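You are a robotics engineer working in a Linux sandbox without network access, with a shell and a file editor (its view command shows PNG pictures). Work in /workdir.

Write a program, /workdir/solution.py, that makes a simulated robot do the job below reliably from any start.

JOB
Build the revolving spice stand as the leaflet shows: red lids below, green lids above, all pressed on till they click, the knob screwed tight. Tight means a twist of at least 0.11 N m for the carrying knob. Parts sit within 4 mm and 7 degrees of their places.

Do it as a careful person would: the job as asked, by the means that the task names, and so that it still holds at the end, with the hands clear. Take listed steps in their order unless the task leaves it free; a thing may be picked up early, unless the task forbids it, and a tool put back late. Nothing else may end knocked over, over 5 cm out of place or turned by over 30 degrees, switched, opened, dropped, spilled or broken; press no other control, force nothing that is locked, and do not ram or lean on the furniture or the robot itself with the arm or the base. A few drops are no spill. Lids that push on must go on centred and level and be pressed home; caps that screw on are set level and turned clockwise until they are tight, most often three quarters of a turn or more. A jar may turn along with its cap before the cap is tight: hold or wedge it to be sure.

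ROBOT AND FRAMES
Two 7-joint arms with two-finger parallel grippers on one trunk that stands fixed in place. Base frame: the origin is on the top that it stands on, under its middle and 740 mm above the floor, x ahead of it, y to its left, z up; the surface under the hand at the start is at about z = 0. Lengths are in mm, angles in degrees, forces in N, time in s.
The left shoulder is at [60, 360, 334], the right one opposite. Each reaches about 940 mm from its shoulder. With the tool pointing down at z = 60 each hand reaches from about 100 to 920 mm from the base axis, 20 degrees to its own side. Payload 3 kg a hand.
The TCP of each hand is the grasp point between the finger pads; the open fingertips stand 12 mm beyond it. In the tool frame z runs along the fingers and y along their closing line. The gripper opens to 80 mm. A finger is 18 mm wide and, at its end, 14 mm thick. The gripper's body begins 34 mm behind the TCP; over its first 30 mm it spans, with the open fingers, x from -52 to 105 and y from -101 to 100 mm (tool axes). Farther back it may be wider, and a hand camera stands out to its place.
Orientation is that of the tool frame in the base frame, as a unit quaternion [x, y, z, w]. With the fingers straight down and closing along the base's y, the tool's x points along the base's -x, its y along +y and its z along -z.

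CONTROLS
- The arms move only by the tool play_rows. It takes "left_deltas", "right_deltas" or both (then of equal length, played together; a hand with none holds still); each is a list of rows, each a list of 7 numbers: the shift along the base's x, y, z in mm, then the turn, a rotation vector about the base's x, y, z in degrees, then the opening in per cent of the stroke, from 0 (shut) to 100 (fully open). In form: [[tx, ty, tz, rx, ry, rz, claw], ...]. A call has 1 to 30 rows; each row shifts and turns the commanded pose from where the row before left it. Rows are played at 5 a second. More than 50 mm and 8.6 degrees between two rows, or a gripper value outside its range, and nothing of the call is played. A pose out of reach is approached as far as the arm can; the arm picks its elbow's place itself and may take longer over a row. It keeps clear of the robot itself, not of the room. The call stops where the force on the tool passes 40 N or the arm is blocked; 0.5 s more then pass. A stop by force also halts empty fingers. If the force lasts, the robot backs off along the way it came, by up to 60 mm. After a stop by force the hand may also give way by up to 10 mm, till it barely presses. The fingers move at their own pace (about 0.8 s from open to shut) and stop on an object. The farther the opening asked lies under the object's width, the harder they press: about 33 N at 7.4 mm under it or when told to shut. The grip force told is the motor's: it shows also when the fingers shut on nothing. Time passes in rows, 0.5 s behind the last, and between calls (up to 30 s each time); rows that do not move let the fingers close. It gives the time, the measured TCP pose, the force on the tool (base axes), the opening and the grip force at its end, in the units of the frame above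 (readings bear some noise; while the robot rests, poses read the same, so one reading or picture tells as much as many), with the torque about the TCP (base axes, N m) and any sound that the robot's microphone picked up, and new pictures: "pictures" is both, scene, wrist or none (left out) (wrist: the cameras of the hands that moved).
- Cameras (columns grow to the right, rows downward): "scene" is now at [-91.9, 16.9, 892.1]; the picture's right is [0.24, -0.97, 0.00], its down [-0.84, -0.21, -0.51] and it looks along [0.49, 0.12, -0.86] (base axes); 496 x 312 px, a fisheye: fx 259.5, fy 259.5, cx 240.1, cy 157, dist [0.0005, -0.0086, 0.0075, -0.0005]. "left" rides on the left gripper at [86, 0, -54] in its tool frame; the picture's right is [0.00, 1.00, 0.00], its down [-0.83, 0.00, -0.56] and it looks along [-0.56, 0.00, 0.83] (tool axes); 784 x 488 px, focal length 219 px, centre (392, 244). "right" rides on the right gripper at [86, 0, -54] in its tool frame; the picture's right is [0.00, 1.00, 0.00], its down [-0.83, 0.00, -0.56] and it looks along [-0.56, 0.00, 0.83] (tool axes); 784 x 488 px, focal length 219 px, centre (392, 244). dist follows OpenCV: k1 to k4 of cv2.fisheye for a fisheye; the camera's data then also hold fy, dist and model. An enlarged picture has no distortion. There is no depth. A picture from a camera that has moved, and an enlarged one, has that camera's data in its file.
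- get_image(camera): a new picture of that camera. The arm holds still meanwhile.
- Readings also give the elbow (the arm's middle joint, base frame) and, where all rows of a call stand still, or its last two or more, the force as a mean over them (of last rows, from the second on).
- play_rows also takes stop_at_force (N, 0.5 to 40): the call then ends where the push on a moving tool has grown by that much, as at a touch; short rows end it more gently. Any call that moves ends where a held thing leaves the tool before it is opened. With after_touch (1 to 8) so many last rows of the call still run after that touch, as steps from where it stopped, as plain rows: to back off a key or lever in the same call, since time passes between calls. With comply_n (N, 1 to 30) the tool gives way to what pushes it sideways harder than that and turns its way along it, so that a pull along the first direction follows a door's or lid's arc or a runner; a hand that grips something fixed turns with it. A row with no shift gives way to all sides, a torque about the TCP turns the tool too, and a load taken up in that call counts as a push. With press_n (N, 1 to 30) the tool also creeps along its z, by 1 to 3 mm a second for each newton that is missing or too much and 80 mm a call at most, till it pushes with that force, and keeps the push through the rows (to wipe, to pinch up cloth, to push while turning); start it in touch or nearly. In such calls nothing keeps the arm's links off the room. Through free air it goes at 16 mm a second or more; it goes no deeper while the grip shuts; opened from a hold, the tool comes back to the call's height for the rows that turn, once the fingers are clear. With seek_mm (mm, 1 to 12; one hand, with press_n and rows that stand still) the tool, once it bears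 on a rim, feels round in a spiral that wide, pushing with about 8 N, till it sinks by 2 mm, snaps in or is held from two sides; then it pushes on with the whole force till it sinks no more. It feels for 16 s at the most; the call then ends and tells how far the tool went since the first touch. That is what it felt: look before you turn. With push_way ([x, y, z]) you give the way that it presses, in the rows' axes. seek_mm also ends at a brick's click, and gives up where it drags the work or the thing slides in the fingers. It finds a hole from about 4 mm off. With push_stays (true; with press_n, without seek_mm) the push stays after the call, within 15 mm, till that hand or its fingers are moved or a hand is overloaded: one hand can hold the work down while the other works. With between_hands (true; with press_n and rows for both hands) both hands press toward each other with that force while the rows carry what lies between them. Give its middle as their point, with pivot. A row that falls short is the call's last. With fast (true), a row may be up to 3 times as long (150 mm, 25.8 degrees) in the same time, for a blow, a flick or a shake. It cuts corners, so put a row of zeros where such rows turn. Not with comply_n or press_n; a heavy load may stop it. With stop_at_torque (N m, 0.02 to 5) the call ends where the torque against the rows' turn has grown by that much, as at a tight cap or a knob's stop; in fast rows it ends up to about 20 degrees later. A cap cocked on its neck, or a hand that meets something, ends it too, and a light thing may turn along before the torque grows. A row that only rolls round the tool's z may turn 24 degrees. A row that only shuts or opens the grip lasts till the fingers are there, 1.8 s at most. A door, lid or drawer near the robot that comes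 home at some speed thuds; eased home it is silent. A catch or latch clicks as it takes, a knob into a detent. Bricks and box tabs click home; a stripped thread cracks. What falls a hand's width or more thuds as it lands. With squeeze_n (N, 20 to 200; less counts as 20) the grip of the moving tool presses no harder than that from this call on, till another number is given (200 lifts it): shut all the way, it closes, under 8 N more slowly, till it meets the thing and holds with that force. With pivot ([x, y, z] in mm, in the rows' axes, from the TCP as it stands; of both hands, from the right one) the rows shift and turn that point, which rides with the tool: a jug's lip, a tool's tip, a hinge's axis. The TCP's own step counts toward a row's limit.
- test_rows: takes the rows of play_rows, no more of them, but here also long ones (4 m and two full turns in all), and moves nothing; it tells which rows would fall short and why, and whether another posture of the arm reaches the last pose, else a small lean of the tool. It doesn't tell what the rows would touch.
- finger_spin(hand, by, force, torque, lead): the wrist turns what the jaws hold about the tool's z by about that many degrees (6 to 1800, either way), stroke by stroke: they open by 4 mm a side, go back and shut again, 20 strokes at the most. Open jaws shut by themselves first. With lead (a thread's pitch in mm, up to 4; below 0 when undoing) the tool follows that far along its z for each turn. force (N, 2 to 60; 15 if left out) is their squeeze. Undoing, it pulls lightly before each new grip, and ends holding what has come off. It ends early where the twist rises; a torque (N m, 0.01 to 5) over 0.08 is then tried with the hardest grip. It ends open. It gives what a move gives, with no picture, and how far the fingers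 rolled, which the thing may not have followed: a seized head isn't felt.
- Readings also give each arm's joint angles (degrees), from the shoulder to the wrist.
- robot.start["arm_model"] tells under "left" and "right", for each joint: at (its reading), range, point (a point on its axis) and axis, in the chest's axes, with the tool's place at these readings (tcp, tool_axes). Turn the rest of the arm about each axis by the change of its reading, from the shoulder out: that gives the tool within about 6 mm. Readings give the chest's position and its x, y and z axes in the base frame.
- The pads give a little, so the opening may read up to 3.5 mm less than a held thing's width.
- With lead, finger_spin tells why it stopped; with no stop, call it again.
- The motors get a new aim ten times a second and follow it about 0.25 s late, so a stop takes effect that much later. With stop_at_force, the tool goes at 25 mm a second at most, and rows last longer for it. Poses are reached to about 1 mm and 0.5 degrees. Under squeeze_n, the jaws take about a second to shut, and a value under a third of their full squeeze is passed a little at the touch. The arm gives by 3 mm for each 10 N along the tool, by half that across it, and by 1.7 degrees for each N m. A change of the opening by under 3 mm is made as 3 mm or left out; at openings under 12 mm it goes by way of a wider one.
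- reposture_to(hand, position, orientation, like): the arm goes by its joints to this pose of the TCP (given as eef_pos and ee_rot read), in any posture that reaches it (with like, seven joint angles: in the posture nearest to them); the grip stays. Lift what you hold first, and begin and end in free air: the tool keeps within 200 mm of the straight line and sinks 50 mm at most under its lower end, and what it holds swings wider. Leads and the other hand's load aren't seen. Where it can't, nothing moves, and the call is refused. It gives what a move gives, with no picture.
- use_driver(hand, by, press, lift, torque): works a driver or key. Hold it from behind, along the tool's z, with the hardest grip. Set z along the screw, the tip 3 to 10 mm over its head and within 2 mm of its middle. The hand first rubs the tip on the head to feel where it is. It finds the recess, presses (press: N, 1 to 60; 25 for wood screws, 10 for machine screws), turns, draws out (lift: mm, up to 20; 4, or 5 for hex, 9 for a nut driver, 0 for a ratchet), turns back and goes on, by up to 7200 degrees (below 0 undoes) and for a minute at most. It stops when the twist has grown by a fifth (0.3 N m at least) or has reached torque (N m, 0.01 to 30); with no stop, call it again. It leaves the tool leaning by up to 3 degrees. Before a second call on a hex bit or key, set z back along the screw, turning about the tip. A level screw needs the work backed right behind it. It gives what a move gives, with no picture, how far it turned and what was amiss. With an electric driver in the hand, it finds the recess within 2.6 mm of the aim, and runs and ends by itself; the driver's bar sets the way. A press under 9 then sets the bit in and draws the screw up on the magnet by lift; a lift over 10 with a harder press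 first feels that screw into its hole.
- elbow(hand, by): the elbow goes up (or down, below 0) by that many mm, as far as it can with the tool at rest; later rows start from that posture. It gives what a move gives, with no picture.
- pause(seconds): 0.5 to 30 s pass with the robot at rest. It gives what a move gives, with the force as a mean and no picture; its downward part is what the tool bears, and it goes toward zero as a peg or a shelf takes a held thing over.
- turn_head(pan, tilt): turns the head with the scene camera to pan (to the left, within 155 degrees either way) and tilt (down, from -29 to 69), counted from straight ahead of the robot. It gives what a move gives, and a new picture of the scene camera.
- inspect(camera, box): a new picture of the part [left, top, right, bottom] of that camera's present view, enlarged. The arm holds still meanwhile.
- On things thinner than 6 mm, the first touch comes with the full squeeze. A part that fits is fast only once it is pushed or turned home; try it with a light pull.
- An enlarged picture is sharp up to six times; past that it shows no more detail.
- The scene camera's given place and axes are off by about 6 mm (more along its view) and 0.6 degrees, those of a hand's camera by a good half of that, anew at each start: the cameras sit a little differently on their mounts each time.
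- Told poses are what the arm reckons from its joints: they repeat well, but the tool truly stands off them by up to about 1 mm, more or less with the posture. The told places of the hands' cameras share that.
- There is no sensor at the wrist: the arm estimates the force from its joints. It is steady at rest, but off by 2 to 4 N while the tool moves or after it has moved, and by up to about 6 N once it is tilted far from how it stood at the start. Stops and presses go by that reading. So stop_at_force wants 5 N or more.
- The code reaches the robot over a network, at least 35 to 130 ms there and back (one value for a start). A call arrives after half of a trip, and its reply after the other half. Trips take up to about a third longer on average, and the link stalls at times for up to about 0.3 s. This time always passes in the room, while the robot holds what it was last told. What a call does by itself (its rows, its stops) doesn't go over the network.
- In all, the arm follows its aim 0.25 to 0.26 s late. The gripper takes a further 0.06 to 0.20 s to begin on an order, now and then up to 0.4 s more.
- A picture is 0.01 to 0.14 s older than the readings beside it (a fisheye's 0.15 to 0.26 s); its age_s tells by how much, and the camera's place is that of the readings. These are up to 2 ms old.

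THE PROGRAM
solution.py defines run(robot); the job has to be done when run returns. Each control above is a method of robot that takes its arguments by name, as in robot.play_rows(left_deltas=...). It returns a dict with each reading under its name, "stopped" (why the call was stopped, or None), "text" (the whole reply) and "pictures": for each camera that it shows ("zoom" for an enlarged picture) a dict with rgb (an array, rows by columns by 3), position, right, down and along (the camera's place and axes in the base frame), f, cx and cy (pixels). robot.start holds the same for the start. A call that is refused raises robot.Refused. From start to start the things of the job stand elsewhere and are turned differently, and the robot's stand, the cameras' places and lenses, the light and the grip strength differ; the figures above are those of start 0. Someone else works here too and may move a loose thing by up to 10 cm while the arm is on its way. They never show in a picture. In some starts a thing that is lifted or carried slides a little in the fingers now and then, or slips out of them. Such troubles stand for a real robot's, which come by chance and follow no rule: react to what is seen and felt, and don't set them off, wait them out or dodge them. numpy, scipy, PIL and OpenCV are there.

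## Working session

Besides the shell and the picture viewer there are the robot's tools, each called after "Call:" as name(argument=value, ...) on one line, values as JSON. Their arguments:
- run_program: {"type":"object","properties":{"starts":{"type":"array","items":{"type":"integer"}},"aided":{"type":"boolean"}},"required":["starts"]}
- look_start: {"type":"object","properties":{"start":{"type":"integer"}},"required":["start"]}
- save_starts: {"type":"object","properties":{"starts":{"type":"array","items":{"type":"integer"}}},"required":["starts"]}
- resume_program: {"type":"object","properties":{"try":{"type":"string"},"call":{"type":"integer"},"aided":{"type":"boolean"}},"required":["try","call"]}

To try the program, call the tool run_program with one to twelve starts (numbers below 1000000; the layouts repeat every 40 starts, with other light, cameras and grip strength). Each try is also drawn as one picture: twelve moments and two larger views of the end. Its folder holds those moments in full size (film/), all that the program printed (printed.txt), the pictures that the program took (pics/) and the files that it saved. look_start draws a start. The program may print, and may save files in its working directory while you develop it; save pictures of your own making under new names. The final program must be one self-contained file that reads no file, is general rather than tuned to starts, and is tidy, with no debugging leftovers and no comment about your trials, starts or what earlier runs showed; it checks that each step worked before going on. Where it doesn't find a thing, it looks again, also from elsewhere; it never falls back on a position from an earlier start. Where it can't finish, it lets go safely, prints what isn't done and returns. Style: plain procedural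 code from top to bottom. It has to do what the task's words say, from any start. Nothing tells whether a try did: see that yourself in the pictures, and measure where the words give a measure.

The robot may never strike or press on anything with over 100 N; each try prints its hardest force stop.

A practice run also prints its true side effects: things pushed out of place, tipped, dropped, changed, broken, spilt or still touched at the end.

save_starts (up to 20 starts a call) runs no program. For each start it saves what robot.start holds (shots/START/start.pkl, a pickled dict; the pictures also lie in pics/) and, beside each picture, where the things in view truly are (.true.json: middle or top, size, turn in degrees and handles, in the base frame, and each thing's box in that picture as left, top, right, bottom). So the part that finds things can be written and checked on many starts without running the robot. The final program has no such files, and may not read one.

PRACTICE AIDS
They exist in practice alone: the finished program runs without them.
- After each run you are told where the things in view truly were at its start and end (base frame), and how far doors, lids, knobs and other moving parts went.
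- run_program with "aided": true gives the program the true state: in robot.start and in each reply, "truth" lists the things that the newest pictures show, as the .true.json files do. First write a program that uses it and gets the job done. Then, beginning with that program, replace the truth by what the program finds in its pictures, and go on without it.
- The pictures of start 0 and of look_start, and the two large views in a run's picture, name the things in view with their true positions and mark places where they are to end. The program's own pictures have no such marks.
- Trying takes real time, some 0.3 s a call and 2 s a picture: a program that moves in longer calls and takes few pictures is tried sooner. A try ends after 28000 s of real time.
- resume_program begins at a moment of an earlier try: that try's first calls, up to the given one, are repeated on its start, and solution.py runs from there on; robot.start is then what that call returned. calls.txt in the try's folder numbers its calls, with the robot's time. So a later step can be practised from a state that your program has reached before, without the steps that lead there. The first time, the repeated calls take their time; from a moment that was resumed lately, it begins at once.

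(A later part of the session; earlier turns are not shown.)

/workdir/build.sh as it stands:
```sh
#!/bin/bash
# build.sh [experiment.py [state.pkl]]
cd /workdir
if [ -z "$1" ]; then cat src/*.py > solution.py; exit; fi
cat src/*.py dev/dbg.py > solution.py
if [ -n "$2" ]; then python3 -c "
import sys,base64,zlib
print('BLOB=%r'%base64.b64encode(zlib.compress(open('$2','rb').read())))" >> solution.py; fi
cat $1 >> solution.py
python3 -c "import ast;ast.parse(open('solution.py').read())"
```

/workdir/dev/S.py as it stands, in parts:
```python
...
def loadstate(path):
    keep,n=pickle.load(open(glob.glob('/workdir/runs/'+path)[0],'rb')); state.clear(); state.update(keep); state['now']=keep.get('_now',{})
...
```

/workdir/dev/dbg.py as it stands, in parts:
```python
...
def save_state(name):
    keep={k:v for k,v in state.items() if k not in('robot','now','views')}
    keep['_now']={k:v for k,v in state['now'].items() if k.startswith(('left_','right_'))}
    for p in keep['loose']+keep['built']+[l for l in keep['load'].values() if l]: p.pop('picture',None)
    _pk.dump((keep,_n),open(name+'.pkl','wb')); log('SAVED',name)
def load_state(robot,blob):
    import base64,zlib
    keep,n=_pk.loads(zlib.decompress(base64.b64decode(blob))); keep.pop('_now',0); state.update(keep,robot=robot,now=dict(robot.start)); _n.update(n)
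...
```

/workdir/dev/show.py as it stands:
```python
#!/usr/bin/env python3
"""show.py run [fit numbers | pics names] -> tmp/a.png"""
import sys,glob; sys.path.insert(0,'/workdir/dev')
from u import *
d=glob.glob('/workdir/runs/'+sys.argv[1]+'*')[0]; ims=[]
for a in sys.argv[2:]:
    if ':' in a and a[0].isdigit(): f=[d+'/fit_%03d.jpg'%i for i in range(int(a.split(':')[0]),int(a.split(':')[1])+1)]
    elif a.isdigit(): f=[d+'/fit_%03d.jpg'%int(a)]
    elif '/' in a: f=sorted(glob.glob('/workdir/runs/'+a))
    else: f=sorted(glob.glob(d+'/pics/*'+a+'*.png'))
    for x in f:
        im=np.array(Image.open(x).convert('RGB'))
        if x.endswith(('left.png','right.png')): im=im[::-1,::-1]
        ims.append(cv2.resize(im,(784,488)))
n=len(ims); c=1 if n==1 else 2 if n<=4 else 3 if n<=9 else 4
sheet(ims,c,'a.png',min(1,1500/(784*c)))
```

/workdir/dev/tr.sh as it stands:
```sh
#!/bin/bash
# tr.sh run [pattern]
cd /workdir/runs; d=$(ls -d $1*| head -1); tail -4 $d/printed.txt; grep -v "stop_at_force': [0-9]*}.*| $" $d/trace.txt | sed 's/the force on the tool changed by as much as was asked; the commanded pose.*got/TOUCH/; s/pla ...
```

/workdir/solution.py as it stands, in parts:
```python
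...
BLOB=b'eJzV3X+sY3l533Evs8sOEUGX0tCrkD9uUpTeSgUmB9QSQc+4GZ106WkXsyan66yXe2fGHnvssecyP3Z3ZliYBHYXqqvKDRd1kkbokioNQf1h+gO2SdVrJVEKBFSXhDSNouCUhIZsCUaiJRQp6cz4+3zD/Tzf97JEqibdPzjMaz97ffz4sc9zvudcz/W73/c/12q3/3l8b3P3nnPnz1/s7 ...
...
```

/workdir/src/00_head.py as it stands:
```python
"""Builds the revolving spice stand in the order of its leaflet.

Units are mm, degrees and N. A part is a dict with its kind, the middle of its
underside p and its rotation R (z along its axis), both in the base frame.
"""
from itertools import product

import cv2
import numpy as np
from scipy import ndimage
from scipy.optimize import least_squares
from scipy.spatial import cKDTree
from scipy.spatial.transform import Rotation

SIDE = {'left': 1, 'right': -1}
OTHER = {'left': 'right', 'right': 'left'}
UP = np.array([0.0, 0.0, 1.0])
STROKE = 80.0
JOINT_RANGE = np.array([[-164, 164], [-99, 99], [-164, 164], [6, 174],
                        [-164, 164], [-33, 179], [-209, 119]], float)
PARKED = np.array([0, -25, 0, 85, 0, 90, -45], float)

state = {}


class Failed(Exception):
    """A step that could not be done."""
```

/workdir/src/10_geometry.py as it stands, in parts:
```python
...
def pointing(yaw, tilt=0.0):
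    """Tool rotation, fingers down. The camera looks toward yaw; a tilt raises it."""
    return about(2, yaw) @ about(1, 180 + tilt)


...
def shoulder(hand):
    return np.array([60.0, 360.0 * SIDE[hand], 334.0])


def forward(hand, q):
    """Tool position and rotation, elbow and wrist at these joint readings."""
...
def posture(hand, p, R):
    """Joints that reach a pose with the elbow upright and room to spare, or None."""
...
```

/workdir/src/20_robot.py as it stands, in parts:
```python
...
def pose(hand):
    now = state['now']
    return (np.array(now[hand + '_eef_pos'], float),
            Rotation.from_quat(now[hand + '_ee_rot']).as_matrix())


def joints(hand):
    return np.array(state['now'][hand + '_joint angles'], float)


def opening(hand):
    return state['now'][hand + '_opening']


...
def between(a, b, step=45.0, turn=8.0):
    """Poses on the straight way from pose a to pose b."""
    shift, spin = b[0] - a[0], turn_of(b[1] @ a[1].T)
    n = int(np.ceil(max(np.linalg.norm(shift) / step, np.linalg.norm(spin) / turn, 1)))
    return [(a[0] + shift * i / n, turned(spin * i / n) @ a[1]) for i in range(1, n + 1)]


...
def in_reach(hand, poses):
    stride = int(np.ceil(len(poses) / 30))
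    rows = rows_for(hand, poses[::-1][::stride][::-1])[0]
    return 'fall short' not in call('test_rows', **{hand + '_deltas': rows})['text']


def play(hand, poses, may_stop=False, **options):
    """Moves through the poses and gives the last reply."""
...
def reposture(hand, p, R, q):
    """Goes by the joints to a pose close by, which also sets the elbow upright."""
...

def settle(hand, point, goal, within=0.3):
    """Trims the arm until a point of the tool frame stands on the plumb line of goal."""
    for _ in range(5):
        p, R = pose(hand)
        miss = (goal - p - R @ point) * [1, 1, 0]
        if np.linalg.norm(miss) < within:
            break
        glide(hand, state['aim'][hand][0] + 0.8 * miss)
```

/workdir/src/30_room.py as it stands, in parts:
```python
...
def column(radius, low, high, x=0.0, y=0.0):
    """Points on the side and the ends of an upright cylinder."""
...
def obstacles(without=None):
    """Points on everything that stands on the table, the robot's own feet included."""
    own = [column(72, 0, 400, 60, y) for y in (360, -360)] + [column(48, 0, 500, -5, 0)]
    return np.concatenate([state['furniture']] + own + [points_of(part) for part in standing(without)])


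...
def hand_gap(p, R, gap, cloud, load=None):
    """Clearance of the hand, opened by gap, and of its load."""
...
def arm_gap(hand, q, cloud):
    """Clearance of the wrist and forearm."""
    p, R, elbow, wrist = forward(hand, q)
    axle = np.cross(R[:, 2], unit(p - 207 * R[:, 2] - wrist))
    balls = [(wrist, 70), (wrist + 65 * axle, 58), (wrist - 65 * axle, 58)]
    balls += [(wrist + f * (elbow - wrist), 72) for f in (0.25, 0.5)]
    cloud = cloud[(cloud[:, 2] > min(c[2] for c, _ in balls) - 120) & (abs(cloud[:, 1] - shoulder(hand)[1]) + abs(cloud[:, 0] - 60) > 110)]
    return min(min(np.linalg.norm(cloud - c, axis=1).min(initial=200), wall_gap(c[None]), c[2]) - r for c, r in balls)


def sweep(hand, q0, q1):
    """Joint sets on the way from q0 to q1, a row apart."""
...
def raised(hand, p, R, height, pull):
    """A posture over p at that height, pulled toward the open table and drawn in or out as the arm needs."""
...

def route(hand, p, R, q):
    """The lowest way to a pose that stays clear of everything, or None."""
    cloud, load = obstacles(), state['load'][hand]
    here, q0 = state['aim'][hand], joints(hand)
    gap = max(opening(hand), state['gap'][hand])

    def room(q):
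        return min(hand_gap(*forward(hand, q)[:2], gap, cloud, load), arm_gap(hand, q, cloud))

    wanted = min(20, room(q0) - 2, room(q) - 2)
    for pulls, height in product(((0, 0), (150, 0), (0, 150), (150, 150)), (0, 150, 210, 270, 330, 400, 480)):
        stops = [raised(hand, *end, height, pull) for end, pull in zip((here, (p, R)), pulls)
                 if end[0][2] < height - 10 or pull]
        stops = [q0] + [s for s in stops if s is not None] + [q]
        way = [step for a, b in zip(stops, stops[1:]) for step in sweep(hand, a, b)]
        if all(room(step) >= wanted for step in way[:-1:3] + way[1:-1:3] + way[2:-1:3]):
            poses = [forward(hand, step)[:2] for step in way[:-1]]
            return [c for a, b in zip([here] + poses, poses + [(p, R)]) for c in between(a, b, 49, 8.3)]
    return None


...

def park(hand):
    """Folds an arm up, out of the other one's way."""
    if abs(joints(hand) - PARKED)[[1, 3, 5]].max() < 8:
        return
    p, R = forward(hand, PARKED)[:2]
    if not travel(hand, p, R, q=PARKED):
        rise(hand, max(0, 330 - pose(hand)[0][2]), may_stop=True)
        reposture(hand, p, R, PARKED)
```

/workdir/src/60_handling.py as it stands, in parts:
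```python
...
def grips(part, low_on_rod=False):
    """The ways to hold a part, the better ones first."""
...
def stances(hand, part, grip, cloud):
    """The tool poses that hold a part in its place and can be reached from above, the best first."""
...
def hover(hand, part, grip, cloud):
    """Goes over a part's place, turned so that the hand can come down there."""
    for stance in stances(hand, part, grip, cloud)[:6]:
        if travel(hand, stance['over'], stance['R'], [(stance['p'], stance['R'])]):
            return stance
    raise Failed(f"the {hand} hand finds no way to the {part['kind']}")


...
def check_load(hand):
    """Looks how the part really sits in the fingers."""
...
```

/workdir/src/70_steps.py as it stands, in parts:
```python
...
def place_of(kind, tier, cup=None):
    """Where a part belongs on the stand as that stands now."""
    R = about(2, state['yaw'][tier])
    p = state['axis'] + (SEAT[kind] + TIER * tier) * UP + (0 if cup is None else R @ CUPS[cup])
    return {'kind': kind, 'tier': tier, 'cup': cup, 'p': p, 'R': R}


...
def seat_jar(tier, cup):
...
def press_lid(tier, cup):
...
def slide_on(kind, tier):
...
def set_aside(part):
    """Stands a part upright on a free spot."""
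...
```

View /workdir/start0/pics/000_scene.png

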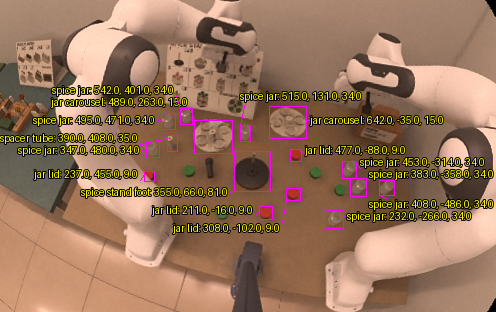

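```bash
cd /workdir && nproc && free -g | head -2 && W=200 dev/tr.sh 019 '.' | tail -22; ls runs/019_start2 | head -30; tail -5 runs/019_start2/calls.txt | cut -c1-300; cat dev/e1.py | head -40
```

```text
2
               total        used        free      shared  buff/cache   available
Mem:               3           0           3           0           0           3
[272 t=330] fit 64 red lid match 0.99 p [99.25 37.   -0.26] mv [ 0.25  4.   -0.26] turn [ 0. -0.  0.]
[277 t=336] fit 65 red lid match 0.95 p [98.4  38.31 75.16] mv [ 0.23 -0.59 -0.52] turn [ 0.04 -0.17  0.  ]
[280 t=340] fit 66 red lid match 0.96 p [331.92  19.05 141.93] mv [-0.27 -0.09  0.63] turn [-0.02 -0.22 -0.  ]
[281 t=340] fit 67 carousel match 0.85 p [358.89  65.92  19.89] mv [ 0.09 -0.36 -0.11] turn [-0.1   0.   -0.02]
[282 t=340] fit 68 jar match 0.82 p [332.73  19.79  24.35] mv [0.13 1.03 0.15] turn [-0.06  0.04 -0.3 ]
[284 t=343] left {'stop_at_force': 6} p [333.8, 19.2, 95.7] F [0.8, 0.6, 2.7] T [-0.04, 0.16, 0.1] open 44.7 | stopped in row 4 (left hand): TOUCH
[284 t=343] LID [0.52 0.56 0.43] True 0.0
[285 t=344] left {'stop_at_force': 12} p [333.9, 18.0, 94.5] F [-1.3, 0.4, 0.7] T [-0.26, 0.0, 0.06] open 44.7 | heard: snap / stopped in row 3 (left hand): TOUCH
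[285 t=344] LID [ 0.62 -0.68 -0.77] True 0.0
[288 t=347] fit 69 carousel match 0.87 p [358.63  67.07  19.97] mv [-0.26  1.14 -0.03] turn [-0.08 -0.05  0.91]
[289 t=347] fit 70 red lid match 0.98 p [333.26  20.52  81.97] mv [ 0.16  1.04 -0.03] turn [ 0.   -0.17 -0.95]
[289 t=347] PLAN red lid 3 right [126. 198.   0.] 30 20.102243114826965
[296 t=362] fit 71 red lid match 0.98 p [126.27 198.7   -0.08] mv [ 0.27  0.7  -0.08] turn [-0.    0.    0.02]
[301 t=369] fit 72 red lid match 0.83 p [125.92 198.18  73.9 ] mv [-0.41  0.15  0.48] turn [ 0.09 -0.52  0.5 ]
[302 t=369] test_rows right {} p None F None T None open None | right hand would fall short: row 3 (row 3: the arm would meet the other arm; short by 20.0 mm and 0.0 degrees; another posture of the ar
[303 t=369] test_rows right {} p None F None T None open None | right hand would fall short: row 3 (row 3: the arm would meet the other arm; short by 20.0 mm and 0.0 degrees; another posture of the ar
[304 t=369] test_rows right {} p None F None T None open None | right hand would fall short: row 3 (row 3: the arm would meet the other arm; short by 20.0 mm and 0.0 degrees; another posture of the ar
[305 t=369] test_rows right {} p None F None T None open None | right hand would fall short: row 3 (row 3: the arm would meet the other arm; short by 20.0 mm and 0.0 degrees; another posture of the ar
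[306 t=369] test_rows right {} p None F None T None open None | right hand would fall short: row 3 (row 3: the arm would meet the other arm; short by 20.0 mm and 0.0 degrees; another posture of the ar
[307 t=369] test_rows right {} p None F None T None open None | right hand would fall short: row 3 (row 3: the arm would meet the other arm; short by 20.0 mm and 0.0 degrees; another posture of the ar
[307 t=369] FAILED the right hand finds no way to the red lid
[307 t=369] SAVED failed_307
calls.txt
failed_307.pkl
film
film.png
fit_050.jpg
fit_050.pkl
fit_051.jpg
fit_051.pkl
fit_052.jpg
fit_052.pkl
fit_053.jpg
fit_053.pkl
fit_054.jpg
fit_054.pkl
fit_055.jpg
fit_055.pkl
fit_056.jpg
fit_056.pkl
fit_057.jpg
fit_057.pkl
fit_058.jpg
fit_058.pkl
fit_059.jpg
fit_059.pkl
fit_060.jpg
fit_060.pkl
fit_061.jpg
fit_061.pkl
fit_062.jpg
fit_062.pkl
303 369.3 s test_rows
304 369.4 s test_rows
305 369.5 s test_rows
306 369.6 s test_rows
307 369.8 s test_rows
def run(robot):
    init(robot)
    move('left',[480,330,330],ori(0))
    move('right',[480,-150,330],ori(0))
    r=move('left',[480,200,340],ori(-90,-56))
    print(r['text'])
    p=pose('right')[0]
    zoom_at('left',p+[0,0,70],170,'xz')
    zoom_at('left',p+[0,0,20],60,'xz2')
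    move('right',[480,-150,330],ori(90))
    zoom_at('left',p+[0,0,70],170,'yz')
    zoom_at('left',p+[0,0,20],60,'yz2')
    move('right',[480,-150,330],ori(180))
    move('right',[480,-150,330],ori(90))
    move('right',[480,-150,330],ori(0))
    move('right',[480,-150,330],ori(-90))
    zoom_at('left',p+[0,0,70],170,'yz back')
    zoom('left',[270,280,400,370],'finger')
    r=robot.test_rows(left_deltas=[[0,0,0,0,0,0,100],[900,0,0,0,0,0,100]]); print(r)
    r=robot.test_rows(right_deltas=[[-390,150,-310,0,0,0,100]]); print(r)
    r=robot.test_rows(right_deltas=[[0,0,-100,0,0,0,100]]); print(r)
```

```bash
cd /workdir && grep test_rows runs/019_start2/trace.txt | tail -2 | cut -c1-600; cat > tmp/q.py <<'E'
import sys; sys.path.insert(0,'/workdir/dev')
from S import *
loadstate('019*/failed_307.pkl')
for h in SIDE: print(h,joints(h),pose(h)[0],forward(h,joints(h))[2:])
for p in state['loose']+state['built']: print(p['kind'],p['p'])
E
python3 tmp/q.py
```

```text
[306 t=369] test_rows right {} p None F None T None open None | right hand would fall short: row 3 (row 3: the arm would meet the other arm; short by 20.0 mm and 0.0 degrees; another posture of the arm reaches the last pose)
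[307 t=369] test_rows right {} p None F None T None open None | right hand would fall short: row 3 (row 3: the arm would meet the other arm; short by 20.0 mm and 0.0 degrees; another posture of the arm reaches the last pose)
left [  0.9 -24.9  -0.5  84.8  -0.5  90.3 -44.6] [471.9 360.1 783.4] (array([  1.8 , 361.63, 655.36]), array([292.65, 360.34, 919.31]))
right [ 76.2  26.5   1.6 121.8  47.8  41.1  53.3] [126.  198.1  91.1] (array([ 109.  , -150.85,  580.  ]), array([163.82, 115.61, 296.71]))
carousel [482.99 267.51   0.  ]
green lid [ 351. -306.    0.]
green lid [216. 228.   0.]
green lid [216. 102.   0.]
green lid [ 447. -255.    0.]
knob [ 372.96 -155.39   11.09]
spacer [553. 401.   0.]
jar [ 450. -438.    0.]
jar [351. 213.   0.]
jar [498. 465.   0.]
jar [225. 471.   0.]
foot [358.63  67.07   0.  ]
carousel [358.63  67.07  20.  ]
jar [384.16 114.65  24.2 ]
jar [311.04  92.6   24.2 ]
jar [333.1   19.48  24.2 ]
jar [406.21  41.53  24.2 ]
red lid [384.16 114.65  82.  ]
red lid [311.04  92.6   82.  ]
red lid [333.1   19.48  82.  ]
```

View /workdir/runs/019_start2/film.png

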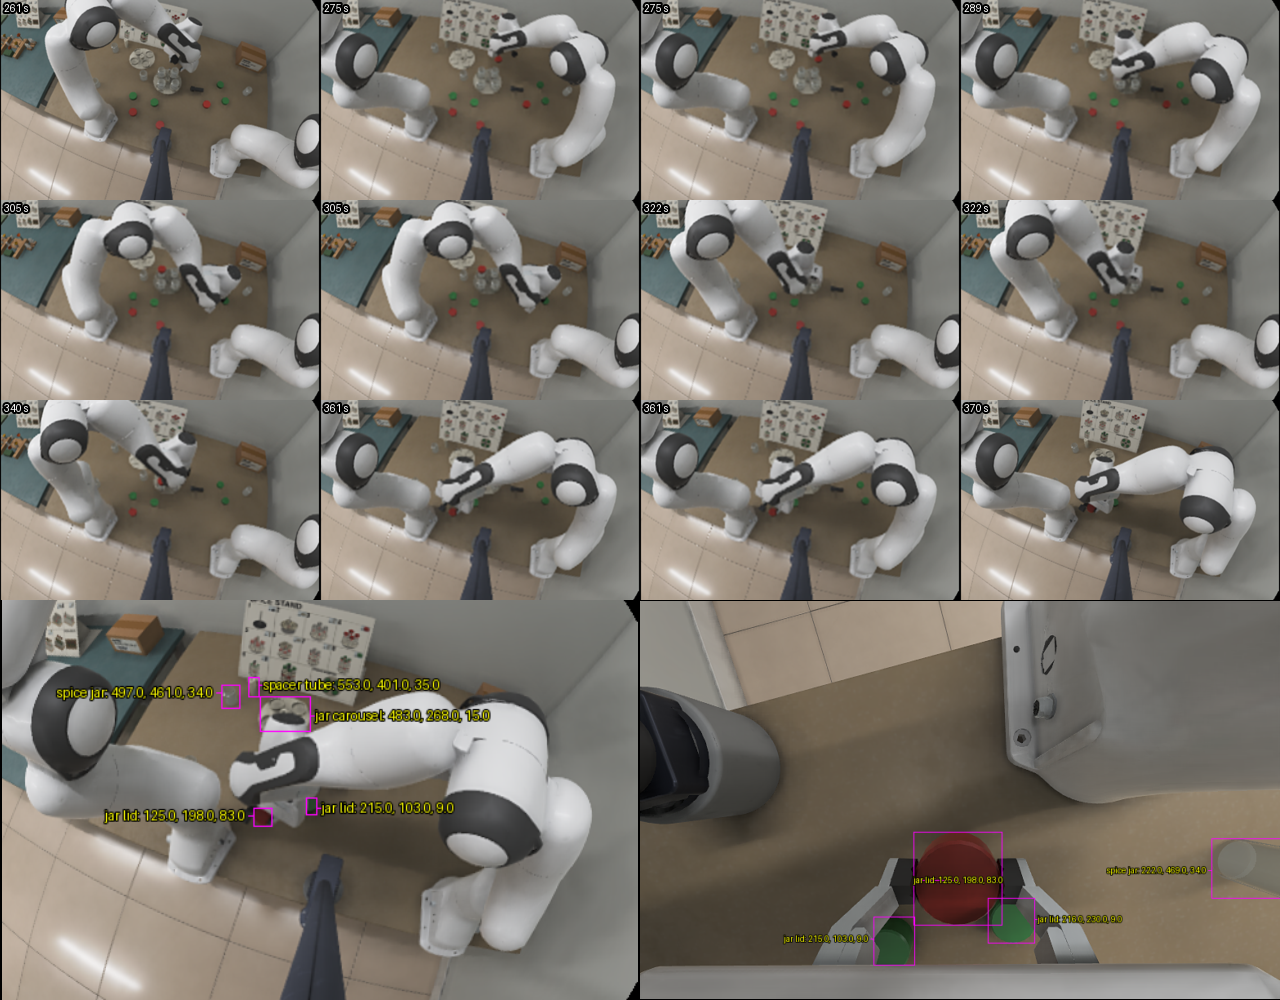

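```bash
cd /workdir && python3 - <<'E'
import re
p='src/30_room.py'; s=open(p).read()
s=s.replace("""    own = [column(72, 0, 400, 60, y) for y in (360, -360)] + [column(48, 0, 500, -5, 0)]
""","""    own = [column(*piece, 60, y) for y in (360, -360) for piece in ((72, 0, 270), (115, 270, 400))]
    own.append(column(48, 0, 500, -5, 0))
""")
s=s.replace("""    cloud = cloud[(cloud[:, 2] > min(c[2] for c, _ in balls) - 120) & (abs(cloud[:, 1] - shoulder(hand)[1]) + abs(cloud[:, 0] - 60) > 110)]
""","""    cloud = cloud[cloud[:, 2] > min(c[2] for c, _ in balls) - 120]
    cloud = cloud[np.linalg.norm((cloud - shoulder(hand))[:, :2], axis=1) > 117]
""")
a=s.index('def route('); b=s.index('def park(')
s=s[:a]+'''def routes(hand, p, R, q):
    """Ways to a pose that stay clear of everything, each as low as it can be."""
    cloud, load = obstacles(), state['load'][hand]
    here, q0 = state['aim'][hand], joints(hand)
    gap = max(opening(hand), state['gap'][hand])

    def room(q):
        return min(hand_gap(*forward(hand, q)[:2], gap, cloud, load), arm_gap(hand, q, cloud))

    wanted = min(20, room(q0) - 2, room(q) - 2)
    for pulls in ((0, 0), (150, 0), (0, 150), (150, 150)):
        for height in (0, 150, 210, 270, 330, 400, 480):
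            stops = [raised(hand, *end, height, pull) for end, pull in zip((here, (p, R)), pulls)
                     if end[0][2] < height - 10 or pull]
            stops = [q0] + [s for s in stops if s is not None] + [q]
            way = [step for a, b in zip(stops, stops[1:]) for step in sweep(hand, a, b)]
            if all(room(step) >= wanted for step in way[:-1:3] + way[1:-1:3] + way[2:-1:3]):
                poses = [forward(hand, step)[:2] for step in way[:-1]]
                yield [c for a, b in zip([here] + poses, poses + [(p, R)]) for c in between(a, b, 49, 8.3)]
                break


def travel(hand, p, R, then=(), q=None):
    """Goes round all obstacles to a pose, if the poses in then can follow. Tells whether it did."""
    q = posture(hand, p, R) if q is None else q
    for way in () if q is None else routes(hand, p, R, q):
        if in_reach(hand, way + list(then)):
            play(hand, way)
            if abs(joints(hand) - q).max() > 8:
                reposture(hand, p, R, q)
            return True
    return False


'''+s[b:]
open(p,'w').write(s)
p='src/00_head.py'; s=open(p).read(); s=s.replace("from itertools import product\n\n",""); open(p,'w').write(s)
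p='src/20_robot.py'; s=open(p).read(); s=s[:s.index('def settle')]; open(p,'w').write(s)
E
cat > dev/e9.py <<'E'
def run(robot):
    load_state(robot,BLOB)
    hand='right'; grip=grips({'kind':'red lid','R':np.eye(3)})[3]
    global fetch
    real=fetch
    def once(goal):
        global fetch
        fetch=real
        hover(hand, goal, grip, obstacles()); check_load(hand)
        return hand,grip
    fetch=once
    press_lid(0,3)
    save_state('red')
    slide_on('spacer',0); save_state('spacer')
    state['yaw'][1]=state['yaw'][0]
    slide_on('carousel',1); save_state('c2')
    for cup in range(4): seat_jar(1,cup)
    save_state('jars2')
    for cup in range(4): press_lid(1,cup)
    save_state('green')
    set_aside([p for p in state['loose'] if p['kind']=='knob'][0]); save_state('stood')
E
./build.sh dev/e9.py runs/019_start2/failed_307.pkl
```

```text
(no output)
```

Call:
resume_program(try="019_start2", call=307)

```text
start 2: the program crashed; ended at 541 s after 154 calls; force stops 0; side effects: none; picture: runs/020_start2/film.png
truly, at the start (base frame, mm): spice stand foot middle [359.0, 66.0, 81.0], turned -9.0 degrees; jar carousel middle [483.0, 268.0, 15.0], turned -89.0 degrees; spice jar middle [222.0, 469.0, 34.0], turned -95.0 degrees; spice jar middle [348.0, 210.0, 34.0], turned 175.0 degrees; spice jar middle [306.0, 346.0, 34.0], turned 166.0 degrees; spice jar middle [497.0, 461.0, 34.0], turned -19.0 degrees; jar carousel middle [659.0, -108.0, 15.0], turned -109.0 degrees; spice jar middle [493.0, -170.0, 34.0], turned -64.0 degrees; spice jar middle [333.0, -414.0, 34.0], turned 71.0 degrees; spice jar middle [516.0, -342.0, 34.0], turned 128.0 degrees; spice jar middle [450.0, -436.0, 34.0], turned 79.0 degrees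; spacer tube middle [553.0, 401.0, 35.0], turned -120.0 degrees; jar lid middle [544.0, 42.0, 9.0], turned -7.0 degrees; jar lid middle [100.0, 37.0, 9.0], turned 68.0 degrees; jar lid middle [126.0, 199.0, 9.0], turned -4.0 degrees; jar lid middle [292.0, -188.0, 9.0], turned -68.0 degrees
truly, at the end (base frame, mm): spice stand foot middle [359.0, 66.0, 81.0], turned -9.0 degrees; jar carousel middle [359.0, 66.0, 135.0], turned -69.0 degrees; spice jar middle [222.0, 469.0, 34.0], turned -95.0 degrees; spice jar middle [337.0, 16.0, 158.0], turned 164.0 degrees; spice jar middle [334.0, 19.0, 58.0], turned 155.0 degrees; spice jar middle [309.0, 88.0, 158.0], turned -163.0 degrees; jar carousel middle [358.0, 67.0, 35.0], turned -72.0 degrees; spice jar middle [310.0, 91.0, 58.0], turned 45.0 degrees; spice jar middle [407.0, 42.0, 58.0], turned -61.0 degrees; spice jar middle [382.0, 115.0, 58.0], turned 175.0 degrees; spacer tube middle [358.0, 66.0, 85.0], turned 170.0 degrees; jar lid middle [334.0, 19.0, 91.0], turned 115.0 degrees; jar lid middle [407.0, 42.0, 91.0], turned -2.0 degrees; jar lid middle [310.0, 91.0, 91.0], turned -140.0 degrees; jar lid middle [447.0, -253.0, 9.0], turned 95.0 degrees; jar lid middle [215.0, 103.0, 9.0], turned -13.0 degrees
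Traceback (most recent call last):
  File "solution.py", line 1179, in run
    for cup in range(4): seat_jar(1,cup)
                         ~~~~~~~~^^^^^^^
  File "solution.py", line 1021, in seat_jar
    hand, grip = fetch(place_of('jar', tier, cup))
                 ~~~~~^^^^^^^^^^^^^^^^^^^^^^^^^^^^
  File "solution.py", line 995, in fetch
    raise Failed(f"no {goal['kind']} is in reach")
<run_path>.Failed: no jar is in reach
```

```bash
cd /workdir && W=190 dev/tr.sh 020 'PLAN|THREAD|JAR|LID|FAILED|spacer|rod|heard|test_rows'
```

```text
                 ~~~~~^^^^^^^^^^^^^^^^^^^^^^^^^^^^
  File "solution.py", line 995, in fetch
    raise Failed(f"no {goal['kind']} is in reach")
<run_path>.Failed: no jar is in reach
[315 t=378] LID [ 0.82  0.1  -0.84] True 0.0
[316 t=379] LID [ 0.95 -0.11 -1.14] True 0.0
[317 t=380] right {'stop_at_force': 20} p [409.4, 40.5, 96.7] F [2.3, -1.6, 2.9] T [0.19, -0.03, 0.14] open 44.2 | heard: snap / stopped in row 4 (right hand): TOUCH
[317 t=380] LID [ 1.09 -0.32 -2.64] True 0.0
[321 t=382] PLAN spacer None left [553. 401.   0.] 0 25.813253256726078
[327 t=395] fit 78 spacer match 0.94 p [552.2  401.19  -0.04] mv [-0.8   0.19 -0.04] turn [-0.   -0.    0.46]
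[332 t=400] fit 79 spacer match 0.62 p [551.9  401.49  74.64] mv [ 0.07 -0.13 -0.07] turn [ 0.06 -0.13  0.01]
[336 t=405] fit 80 spacer match 0.86 p [358.58  65.71 192.56] mv [ 0.15 -0.74  0.08] turn [0.   0.12 0.  ]
[340 t=408] fit 82 rod match 0.84 p [358.34  66.63   0.06] mv [ 0.09 -0.02  0.06] turn [0. 0. 0.]
[343 t=409] fit 83 spacer match 0.86 p [358.88  65.21 192.45] mv [-0.21  0.09  0.11] turn [0.   0.02 0.  ]
[346 t=412] fit 84 spacer match 0.80 p [358.46  66.04 155.43] mv [ 0.18 -0.2  -0.08] turn [0.08 0.05 0.  ]
[346 t=412] THREAD [  0.11  -0.59 155.43] [0.28 0.07] False [ 0.61 -0.67  0.2 ]
[348 t=414] fit 85 spacer match 0.78 p [358.82  66.41 134.91] mv [ 0.25  0.28 -0.08] turn [-0.09  0.24 -0.  ]
[348 t=414] THREAD [  0.48  -0.22 134.91] [ 0.21 -0.18] False [ 0.71 -0.57  0.  ]
[350 t=415] fit 86 spacer match 0.70 p [358.6   66.56 114.41] mv [0.55 0.01 0.31] turn [-0.04  0.21  0.  ]
[350 t=415] THREAD [  0.25  -0.07 114.41] [ 0.18 -0.39] False [ 0.51 -0.97 -0.3 ]
[352 t=416] fit 87 spacer match 0.64 p [358.54  66.71  95.44] mv [-0.05 -0.06 -0.03] turn [-0.03  0.15  0.  ]
[352 t=416] THREAD [ 0.19  0.08 95.44] [ 0.16 -0.54] False [ 0.51 -0.77  0.1 ]
[354 t=418] fit 88 spacer match 0.55 p [358.34  66.69  75.21] mv [-0.22  0.09  0.33] turn [-0.05 -0.08  0.  ]
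[355 t=418] fit 89 spacer match 0.50 p [357.41  72.02  81.86] mv [ 5.17 -0.54 -6.3 ] turn [ 0.86  9.21 -1.07]
[355 t=418] THREAD [-0.    0.06 75.21] [ 0.11 -0.46] False [ 0.21 -0.57  0.6 ]
[357 t=420] fit 90 spacer match 0.48 p [358.37  66.54  66.75] mv [-0.34 -0.29 -0.04] turn [-0.09 -0.98 -0.01]
[358 t=420] fit 91 spacer match 0.23 p [361.43  48.95  75.97] mv [-18.03   1.75  -9.34] turn [ -1.23 -14.09  -1.98]
[358 t=420] THREAD [ 0.03 -0.09 66.75] [-0.04  0.51] False [ 0.51 -0.37  0.3 ]
[362 t=422] fit 93 spacer match 0.81 p [357.89  66.43  50.28] mv [-0.02 -0.36  0.28] turn [-0.21 -0.02  0.17]
[362 t=422] SAVED spacer
[362 t=422] PLAN carousel None right [482.99 267.51   0.  ] 0 31.191752909524713
[382 t=449] fit 98 rod match 0.07 p [362.24  63.02  -0.  ] mv [ 3.16 -2.97 -0.  ] turn [ 0.  0. -0.]
[388 t=453] THREAD [ -0.03   0.26 156.06] [-0.22  0.12] False [0.19 0.46 0.1 ]
[390 t=455] THREAD [  0.5    0.48 134.46] [-0.24  0.11] False [ 0.29  0.66 -0.4 ]
[392 t=457] THREAD [  0.37   0.21 119.82] [-0.19  0.11] False [0.09 0.56 0.5 ]
[396 t=459] PLAN jar 0 right [ 450. -438.    0.] 0 30.941120207136816
[412 t=481] JAR [ 0.27 -0.23 -1.13] False 0.9000000000000341
[416 t=484] PLAN jar 1 left [498. 465.   0.] 0 29.026435819147242
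[435 t=513] JAR [ 0.2  -0.22 -0.82] True 0.0
[439 t=516] PLAN jar 2 left [351. 213.   0.] 0 26.41757183139621
[457 t=538] JAR [ 0.35 -0.85 -0.73] False 1.3000000000000398
[461 t=540] FAILED no jar is in reach
```

View /workdir/runs/020_start2/film.png

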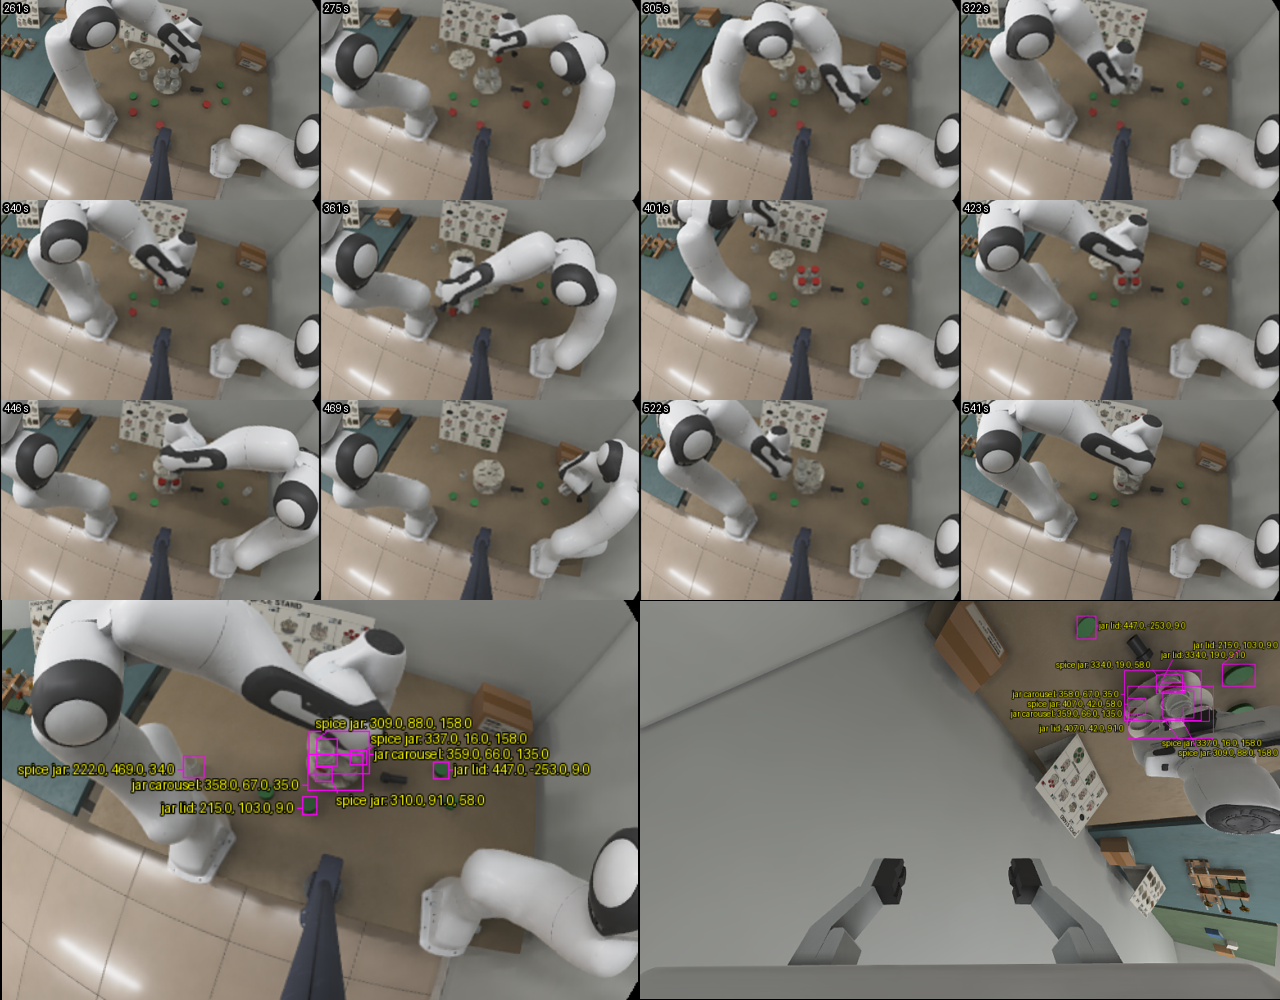

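```bash
cd /workdir && cat > tmp/q.py <<'E'
import sys; sys.path.insert(0,'/workdir/dev')
from S import *
loadstate('020*/failed_461.pkl')
jar=[p for p in state['loose'] if p['kind']=='jar'][0]
goal=place_of('jar',1,3); print(jar['p'],goal['p'])
for g in grips(jar):
    for h in SIDE:
        print(h,g['tilt'],len(stances(h,jar,g,obstacles(jar))),len(stances(h,goal,g,obstacles())))
cloud=obstacles(jar)
for tilt in (0,15,-15,30,-30,45,-45):
    out=[]
    for yaw in range(0,360,30):
        R=pointing(yaw,tilt); p=jar['p']+44*UP
        qs=[posture('left',p+h*UP,R) for h in (0,75)]
        out.append('%4d:%s'%(yaw,''.join('-' if q is None else 'q' for q in qs))+(' %3d/%3d'%(min(hand_gap(p+h*UP,R,60,cloud) for h in (0,40,75)),min(arm_gap('left',q,cloud) for q in qs)) if all(q is not None for q in qs) else '        '))
    print(tilt,*out)
E
python3 tmp/q.py; python3 - <<'E'
import json,glob,numpy as np
rows=[]
for f in glob.glob('/workdir/shots/*/pics/*scene*.true.json'):
    d=json.load(open(f)); 
    for t in (d if isinstance(d,list) else d.get('things',d.get('truth',[]))):
        m=t.get('middle') or t.get('top')
        if m is None: continue
        r=min(np.hypot(m[0]-60,abs(m[1])-360),999); rows.append((round(r),t.get('name'),[round(v) for v in m[:2]],f.split('/')[3]))
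rows.sort(); print(len(rows)); print(rows[:25])
E
```

```text
[225. 471.   0.] [407.83  44.61 124.2 ]
left 0 0 10
right 0 0 10
left 15 0 12
right 15 0 10
left -15 0 6
right -15 0 8
left 30 0 5
right 30 0 5
left -30 0 5
right -30 0 5
0    0:--           30:--           60:--           90:--          120:--          150:--          180:--          210:--          240:--          270:--          300:--          330:--        
15    0:--           30:--           60:--           90:--          120:--          150:--          180:--          210:--          240:--          270:--          300:--          330:--        
-15    0:--           30:--           60:--           90:--          120:--          150:--          180:--          210:--          240:--          270:--          300:--          330:--        
30    0:q-           30:q-           60:q-           90:--          120:--          150:--          180:--          210:--          240:--          270:--          300:--          330:--        
-30    0:--           30:--           60:--           90:--          120:--          150:--          180:q-          210:q-          240:q-          270:--          300:--          330:--        
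45    0:qq  30/128   30:qq  30/128   60:qq  30/128   90:qq  30/128  120:q-          150:--          180:--          210:--          240:--          270:--          300:--          330:qq  30/128
-45    0:--           30:--           60:--           90:--          120:--          150:qq  -6/128  180:qq  -6/128  210:qq  -6/128  240:qq  -6/128  270:qq  -6/128  300:q-          330:--        
0
[]
```

```bash
cd /workdir && grep -E "fit (7[3-7]|81|9[2-9]|1[0-9][0-9])" runs/020_start2/trace.txt | sed 's/  */ /g' | cut -c1-140; ls shots shots/0 shots/0/pics | head -40; head -c 500 shots/0/pics/*scene*.true.json; dev/show.py 020 96:99 103 104 110 122
```

```text
[311 t=374] fit 73 red lid match 0.84 p [405.8 40.81 141.15] moved [-0.3 -0.29 -0. ] turn [ 0.23 -2.48 1.33]
[312 t=374] fit 74 carousel match 0.91 p [360.13 66.69 20.1 ] moved [ 1.51 -0.37 0.1 ] turn [-0.04 -0.06 -0.05]
[313 t=374] fit 75 jar match 0.53 p [407.64 41.35 24.36] moved [-0.06 0.23 0.16] turn [-0.12 -0.09 -0.29]
[320 t=382] fit 76 carousel match 0.92 p [359.29 66.37 20.13] moved [-0.84 -0.32 0.13] turn [-0.02 -0.07 1.55]
[321 t=382] fit 77 red lid match 0.94 p [407.68 41.95 82. ] moved [ 0.15 -0.14 0. ] turn [ 0.24 0.26 -0.19]
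[337 t=405] fit 81 carousel match 0.84 p [358.25 66.65 20.29] moved [-1.04 0.28 0.29] turn [-0.06 -0.06 0.05]
[361 t=422] fit 92 carousel match 0.81 p [357.91 66.8 20.15] moved [-0.35 0.15 0.15] turn [-0.09 -0.05 -0.02]
[362 t=422] fit 93 spacer match 0.81 p [357.89 66.43 50.28] moved [-0.02 -0.36 0.28] turn [-0.21 -0.02 0.17]
[369 t=436] fit 94 carousel match 0.89 p [483.98 266.95 -0.19] moved [ 0.99 -0.56 -0.19] turn [ 0. -0. -0.03]
[374 t=442] fit 95 carousel match 0.71 p [484.41 266.51 74.09] moved [-0.29 -0.17 0.21] turn [0.03 0.03 0.04]
[377 t=446] fit 96 carousel match 0.71 p [358.18 66.77 192.25] moved [0.59 0.12 0.14] turn [-0.14 -0.04 -0.08]
[378 t=446] fit 97 carousel match 0.82 p [359.07 65.99 19.66] moved [ 1.17 -0.81 -0.34] turn [ 0.18 0.09 -0.47]
[382 t=449] fit 98 rod match 0.07 p [362.24 63.02 -0. ] moved [ 3.16 -2.97 -0. ] turn [ 0. 0. -0.]
[385 t=451] fit 99 carousel match 0.69 p [358.83 67.73 192.11] moved [-0.58 -0.04 -0.06] turn [-0.03 0.02 -0.04]
[388 t=453] fit 100 carousel match 0.71 p [359.04 66.25 156.06] moved [ 0.08 0.33 -0.25] turn [-0. -0.02 0.02]
[390 t=455] fit 101 carousel match 0.68 p [359.57 66.47 134.46] moved [ 0.12 -0.41 0. ] turn [ 0.03 -0. 0.02]
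[392 t=457] fit 102 carousel match 0.66 p [359.45 66.2 119.82] moved [ 0.18 -0.02 0.04] turn [-0.05 -0.02 -0. ]
[395 t=459] fit 103 carousel match 0.86 p [359.33 66.26 119.77] moved [ 0.26 0.27 -0.23] turn [ 0.03 0.02 -0. ]
[396 t=459] fit 104 carousel match 0.87 p [359.32 66.27 119.73] moved [-0.02 0. -0.27] turn [ 0.03 0.02 -0. ]
[400 t=466] fit 105 jar match 0.93 p [ 450.18 -437.04 0.24] moved [0.18 0.96 0.24] turn [-0. -0. -0.23]
[405 t=472] fit 106 jar match 0.83 p [ 450.48 -437.27 74.95] moved [ 0.16 -0.29 0.49] turn [ 0.12 -0.06 0. ]
[408 t=477] fit 107 jar match 0.71 p [384.79 113.68 208.98] moved [ 0.45 0.28 -0.22] turn [-0.16 -0.12 0. ]
[409 t=477] fit 108 carousel match 0.88 p [359.35 66.4 119.92] moved [ 0.02 0.14 -0.08] turn [0.03 0.02 0.01]
[415 t=484] fit 109 carousel match 0.89 p [359.27 65.9 119.77] moved [-0.08 -0.5 -0.23] turn [-0.06 0.06 0.38]
[416 t=484] fit 110 jar match 0.82 p [384.02 114.35 123.91] moved [ 0.87 0.02 -0.29] turn [-0.14 0.09 0.2 ]
[422 t=495] fit 111 jar match 0.89 p [496.55 461.73 0.13] moved [-1.45 -3.27 0.13] turn [-0. 0. 0.56]
[427 t=502] fit 112 jar match 0.56 p [495.68 461.16 75.32] moved [ 0.25 -0.11 0.41] turn [-0.06 -0.12 -0.01]
[428 t=502] fit 113 jar match 0.56 p [495.73 461.25 75.34] moved [ 0.26 -0. 0.39] turn [-0.05 -0.15 -0.01]
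[431 t=509] fit 114 jar match 0.84 p [310.86 89.58 209.28] moved [-0.83 -0.71 -0.34] turn [-0.1 0.04 0. ]
[432 t=509] fit 115 carousel match 0.88 p [358.4 66.44 119.97] moved [-0.88 0.54 -0.03] turn [-0.19 0.11 0.01]
[438 t=516] fit 116 carousel match 0.89 p [358.94 66.22 120.43] moved [ 0.54 -0.22 0.43] turn [-1.79 -0.36 0.52]
[439 t=516] fit 117 jar match 0.86 p [309.75 90.14 123.53] moved [-0.54 0.49 -0.67] turn [-1.68 -0.33 0.09]
[443 t=522] fit 118 jar match 0.88 p [348.04 210.79 -0. ] moved [-2.96 -2.21 -0. ] turn [-0. -0. -0.1]
[448 t=529] fit 119 jar match 0.27 p [347.14 211.86 76.45] moved [ 0.48 -1. -1.15] turn [ 0.65 0.27 -0.03]
[449 t=529] fit 120 jar match 0.74 p [347.32 211.05 74.99] moved [-0.34 -0.83 0.3 ] turn [-0.21 -0.18 -0.01]
[453 t=533] fit 121 jar match 0.80 p [335.24 17.66 209.27] moved [-0.03 -0.11 -0.28] turn [0.08 0.08 0.01]
[454 t=533] fit 122 carousel match 0.90 p [358.61 66.17 120.22] moved [-0.33 -0.05 0.22] turn [-1.79 -0.37 0.02]
[460 t=540] fit 123 carousel match 0.92 p [358.47 66.51 119.81] moved [-0.13 0.34 -0.19] turn [-0.11 0.01 1.79]
[461 t=540] fit 124 jar match 0.83 p [335.94 17.03 124.27] moved [-0.63 -0.11 0.07] turn [-0.03 -0.03 -0.14]
shots:
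0
1
10
11
12
13
14
15
16
17
18
19
2
3
4
5
6
7
8
9

shots/0:
pics
start.pkl

shots/0/pics:
000_left.json
000_left.png
000_left.true.json
000_right.json
000_right.png
000_right.true.json
000_scene.json
000_scene.png
000_scene.true.json
{"time_s": 0.0, "things": [{"name": "spice stand foot", "centre": [355.0, 66.0, 81.0], "size": [136.0, 136.0, 163.0], "yaw": -66.0, "tilt": 0, "foot_top_z": [0.0, 163.0], "box": [234, 151, 270, 191]}, {"name": "jar carousel", "centre": [489.0, 263.0, 15.0], "size": [164.0, 164.0, 30.0], "yaw": -88.0, "tilt": 0, "foot_top_z": [0.0, 30.0], "box": [194, 120, 232, 153]}, {"name": "spice jar", "centre": [515.0, 131.0, 34.0], "size": [44.0, 44.0, 68.0], "yaw": 132.0, "tilt": 0, "foot_top_z": [0.0, 68.
```

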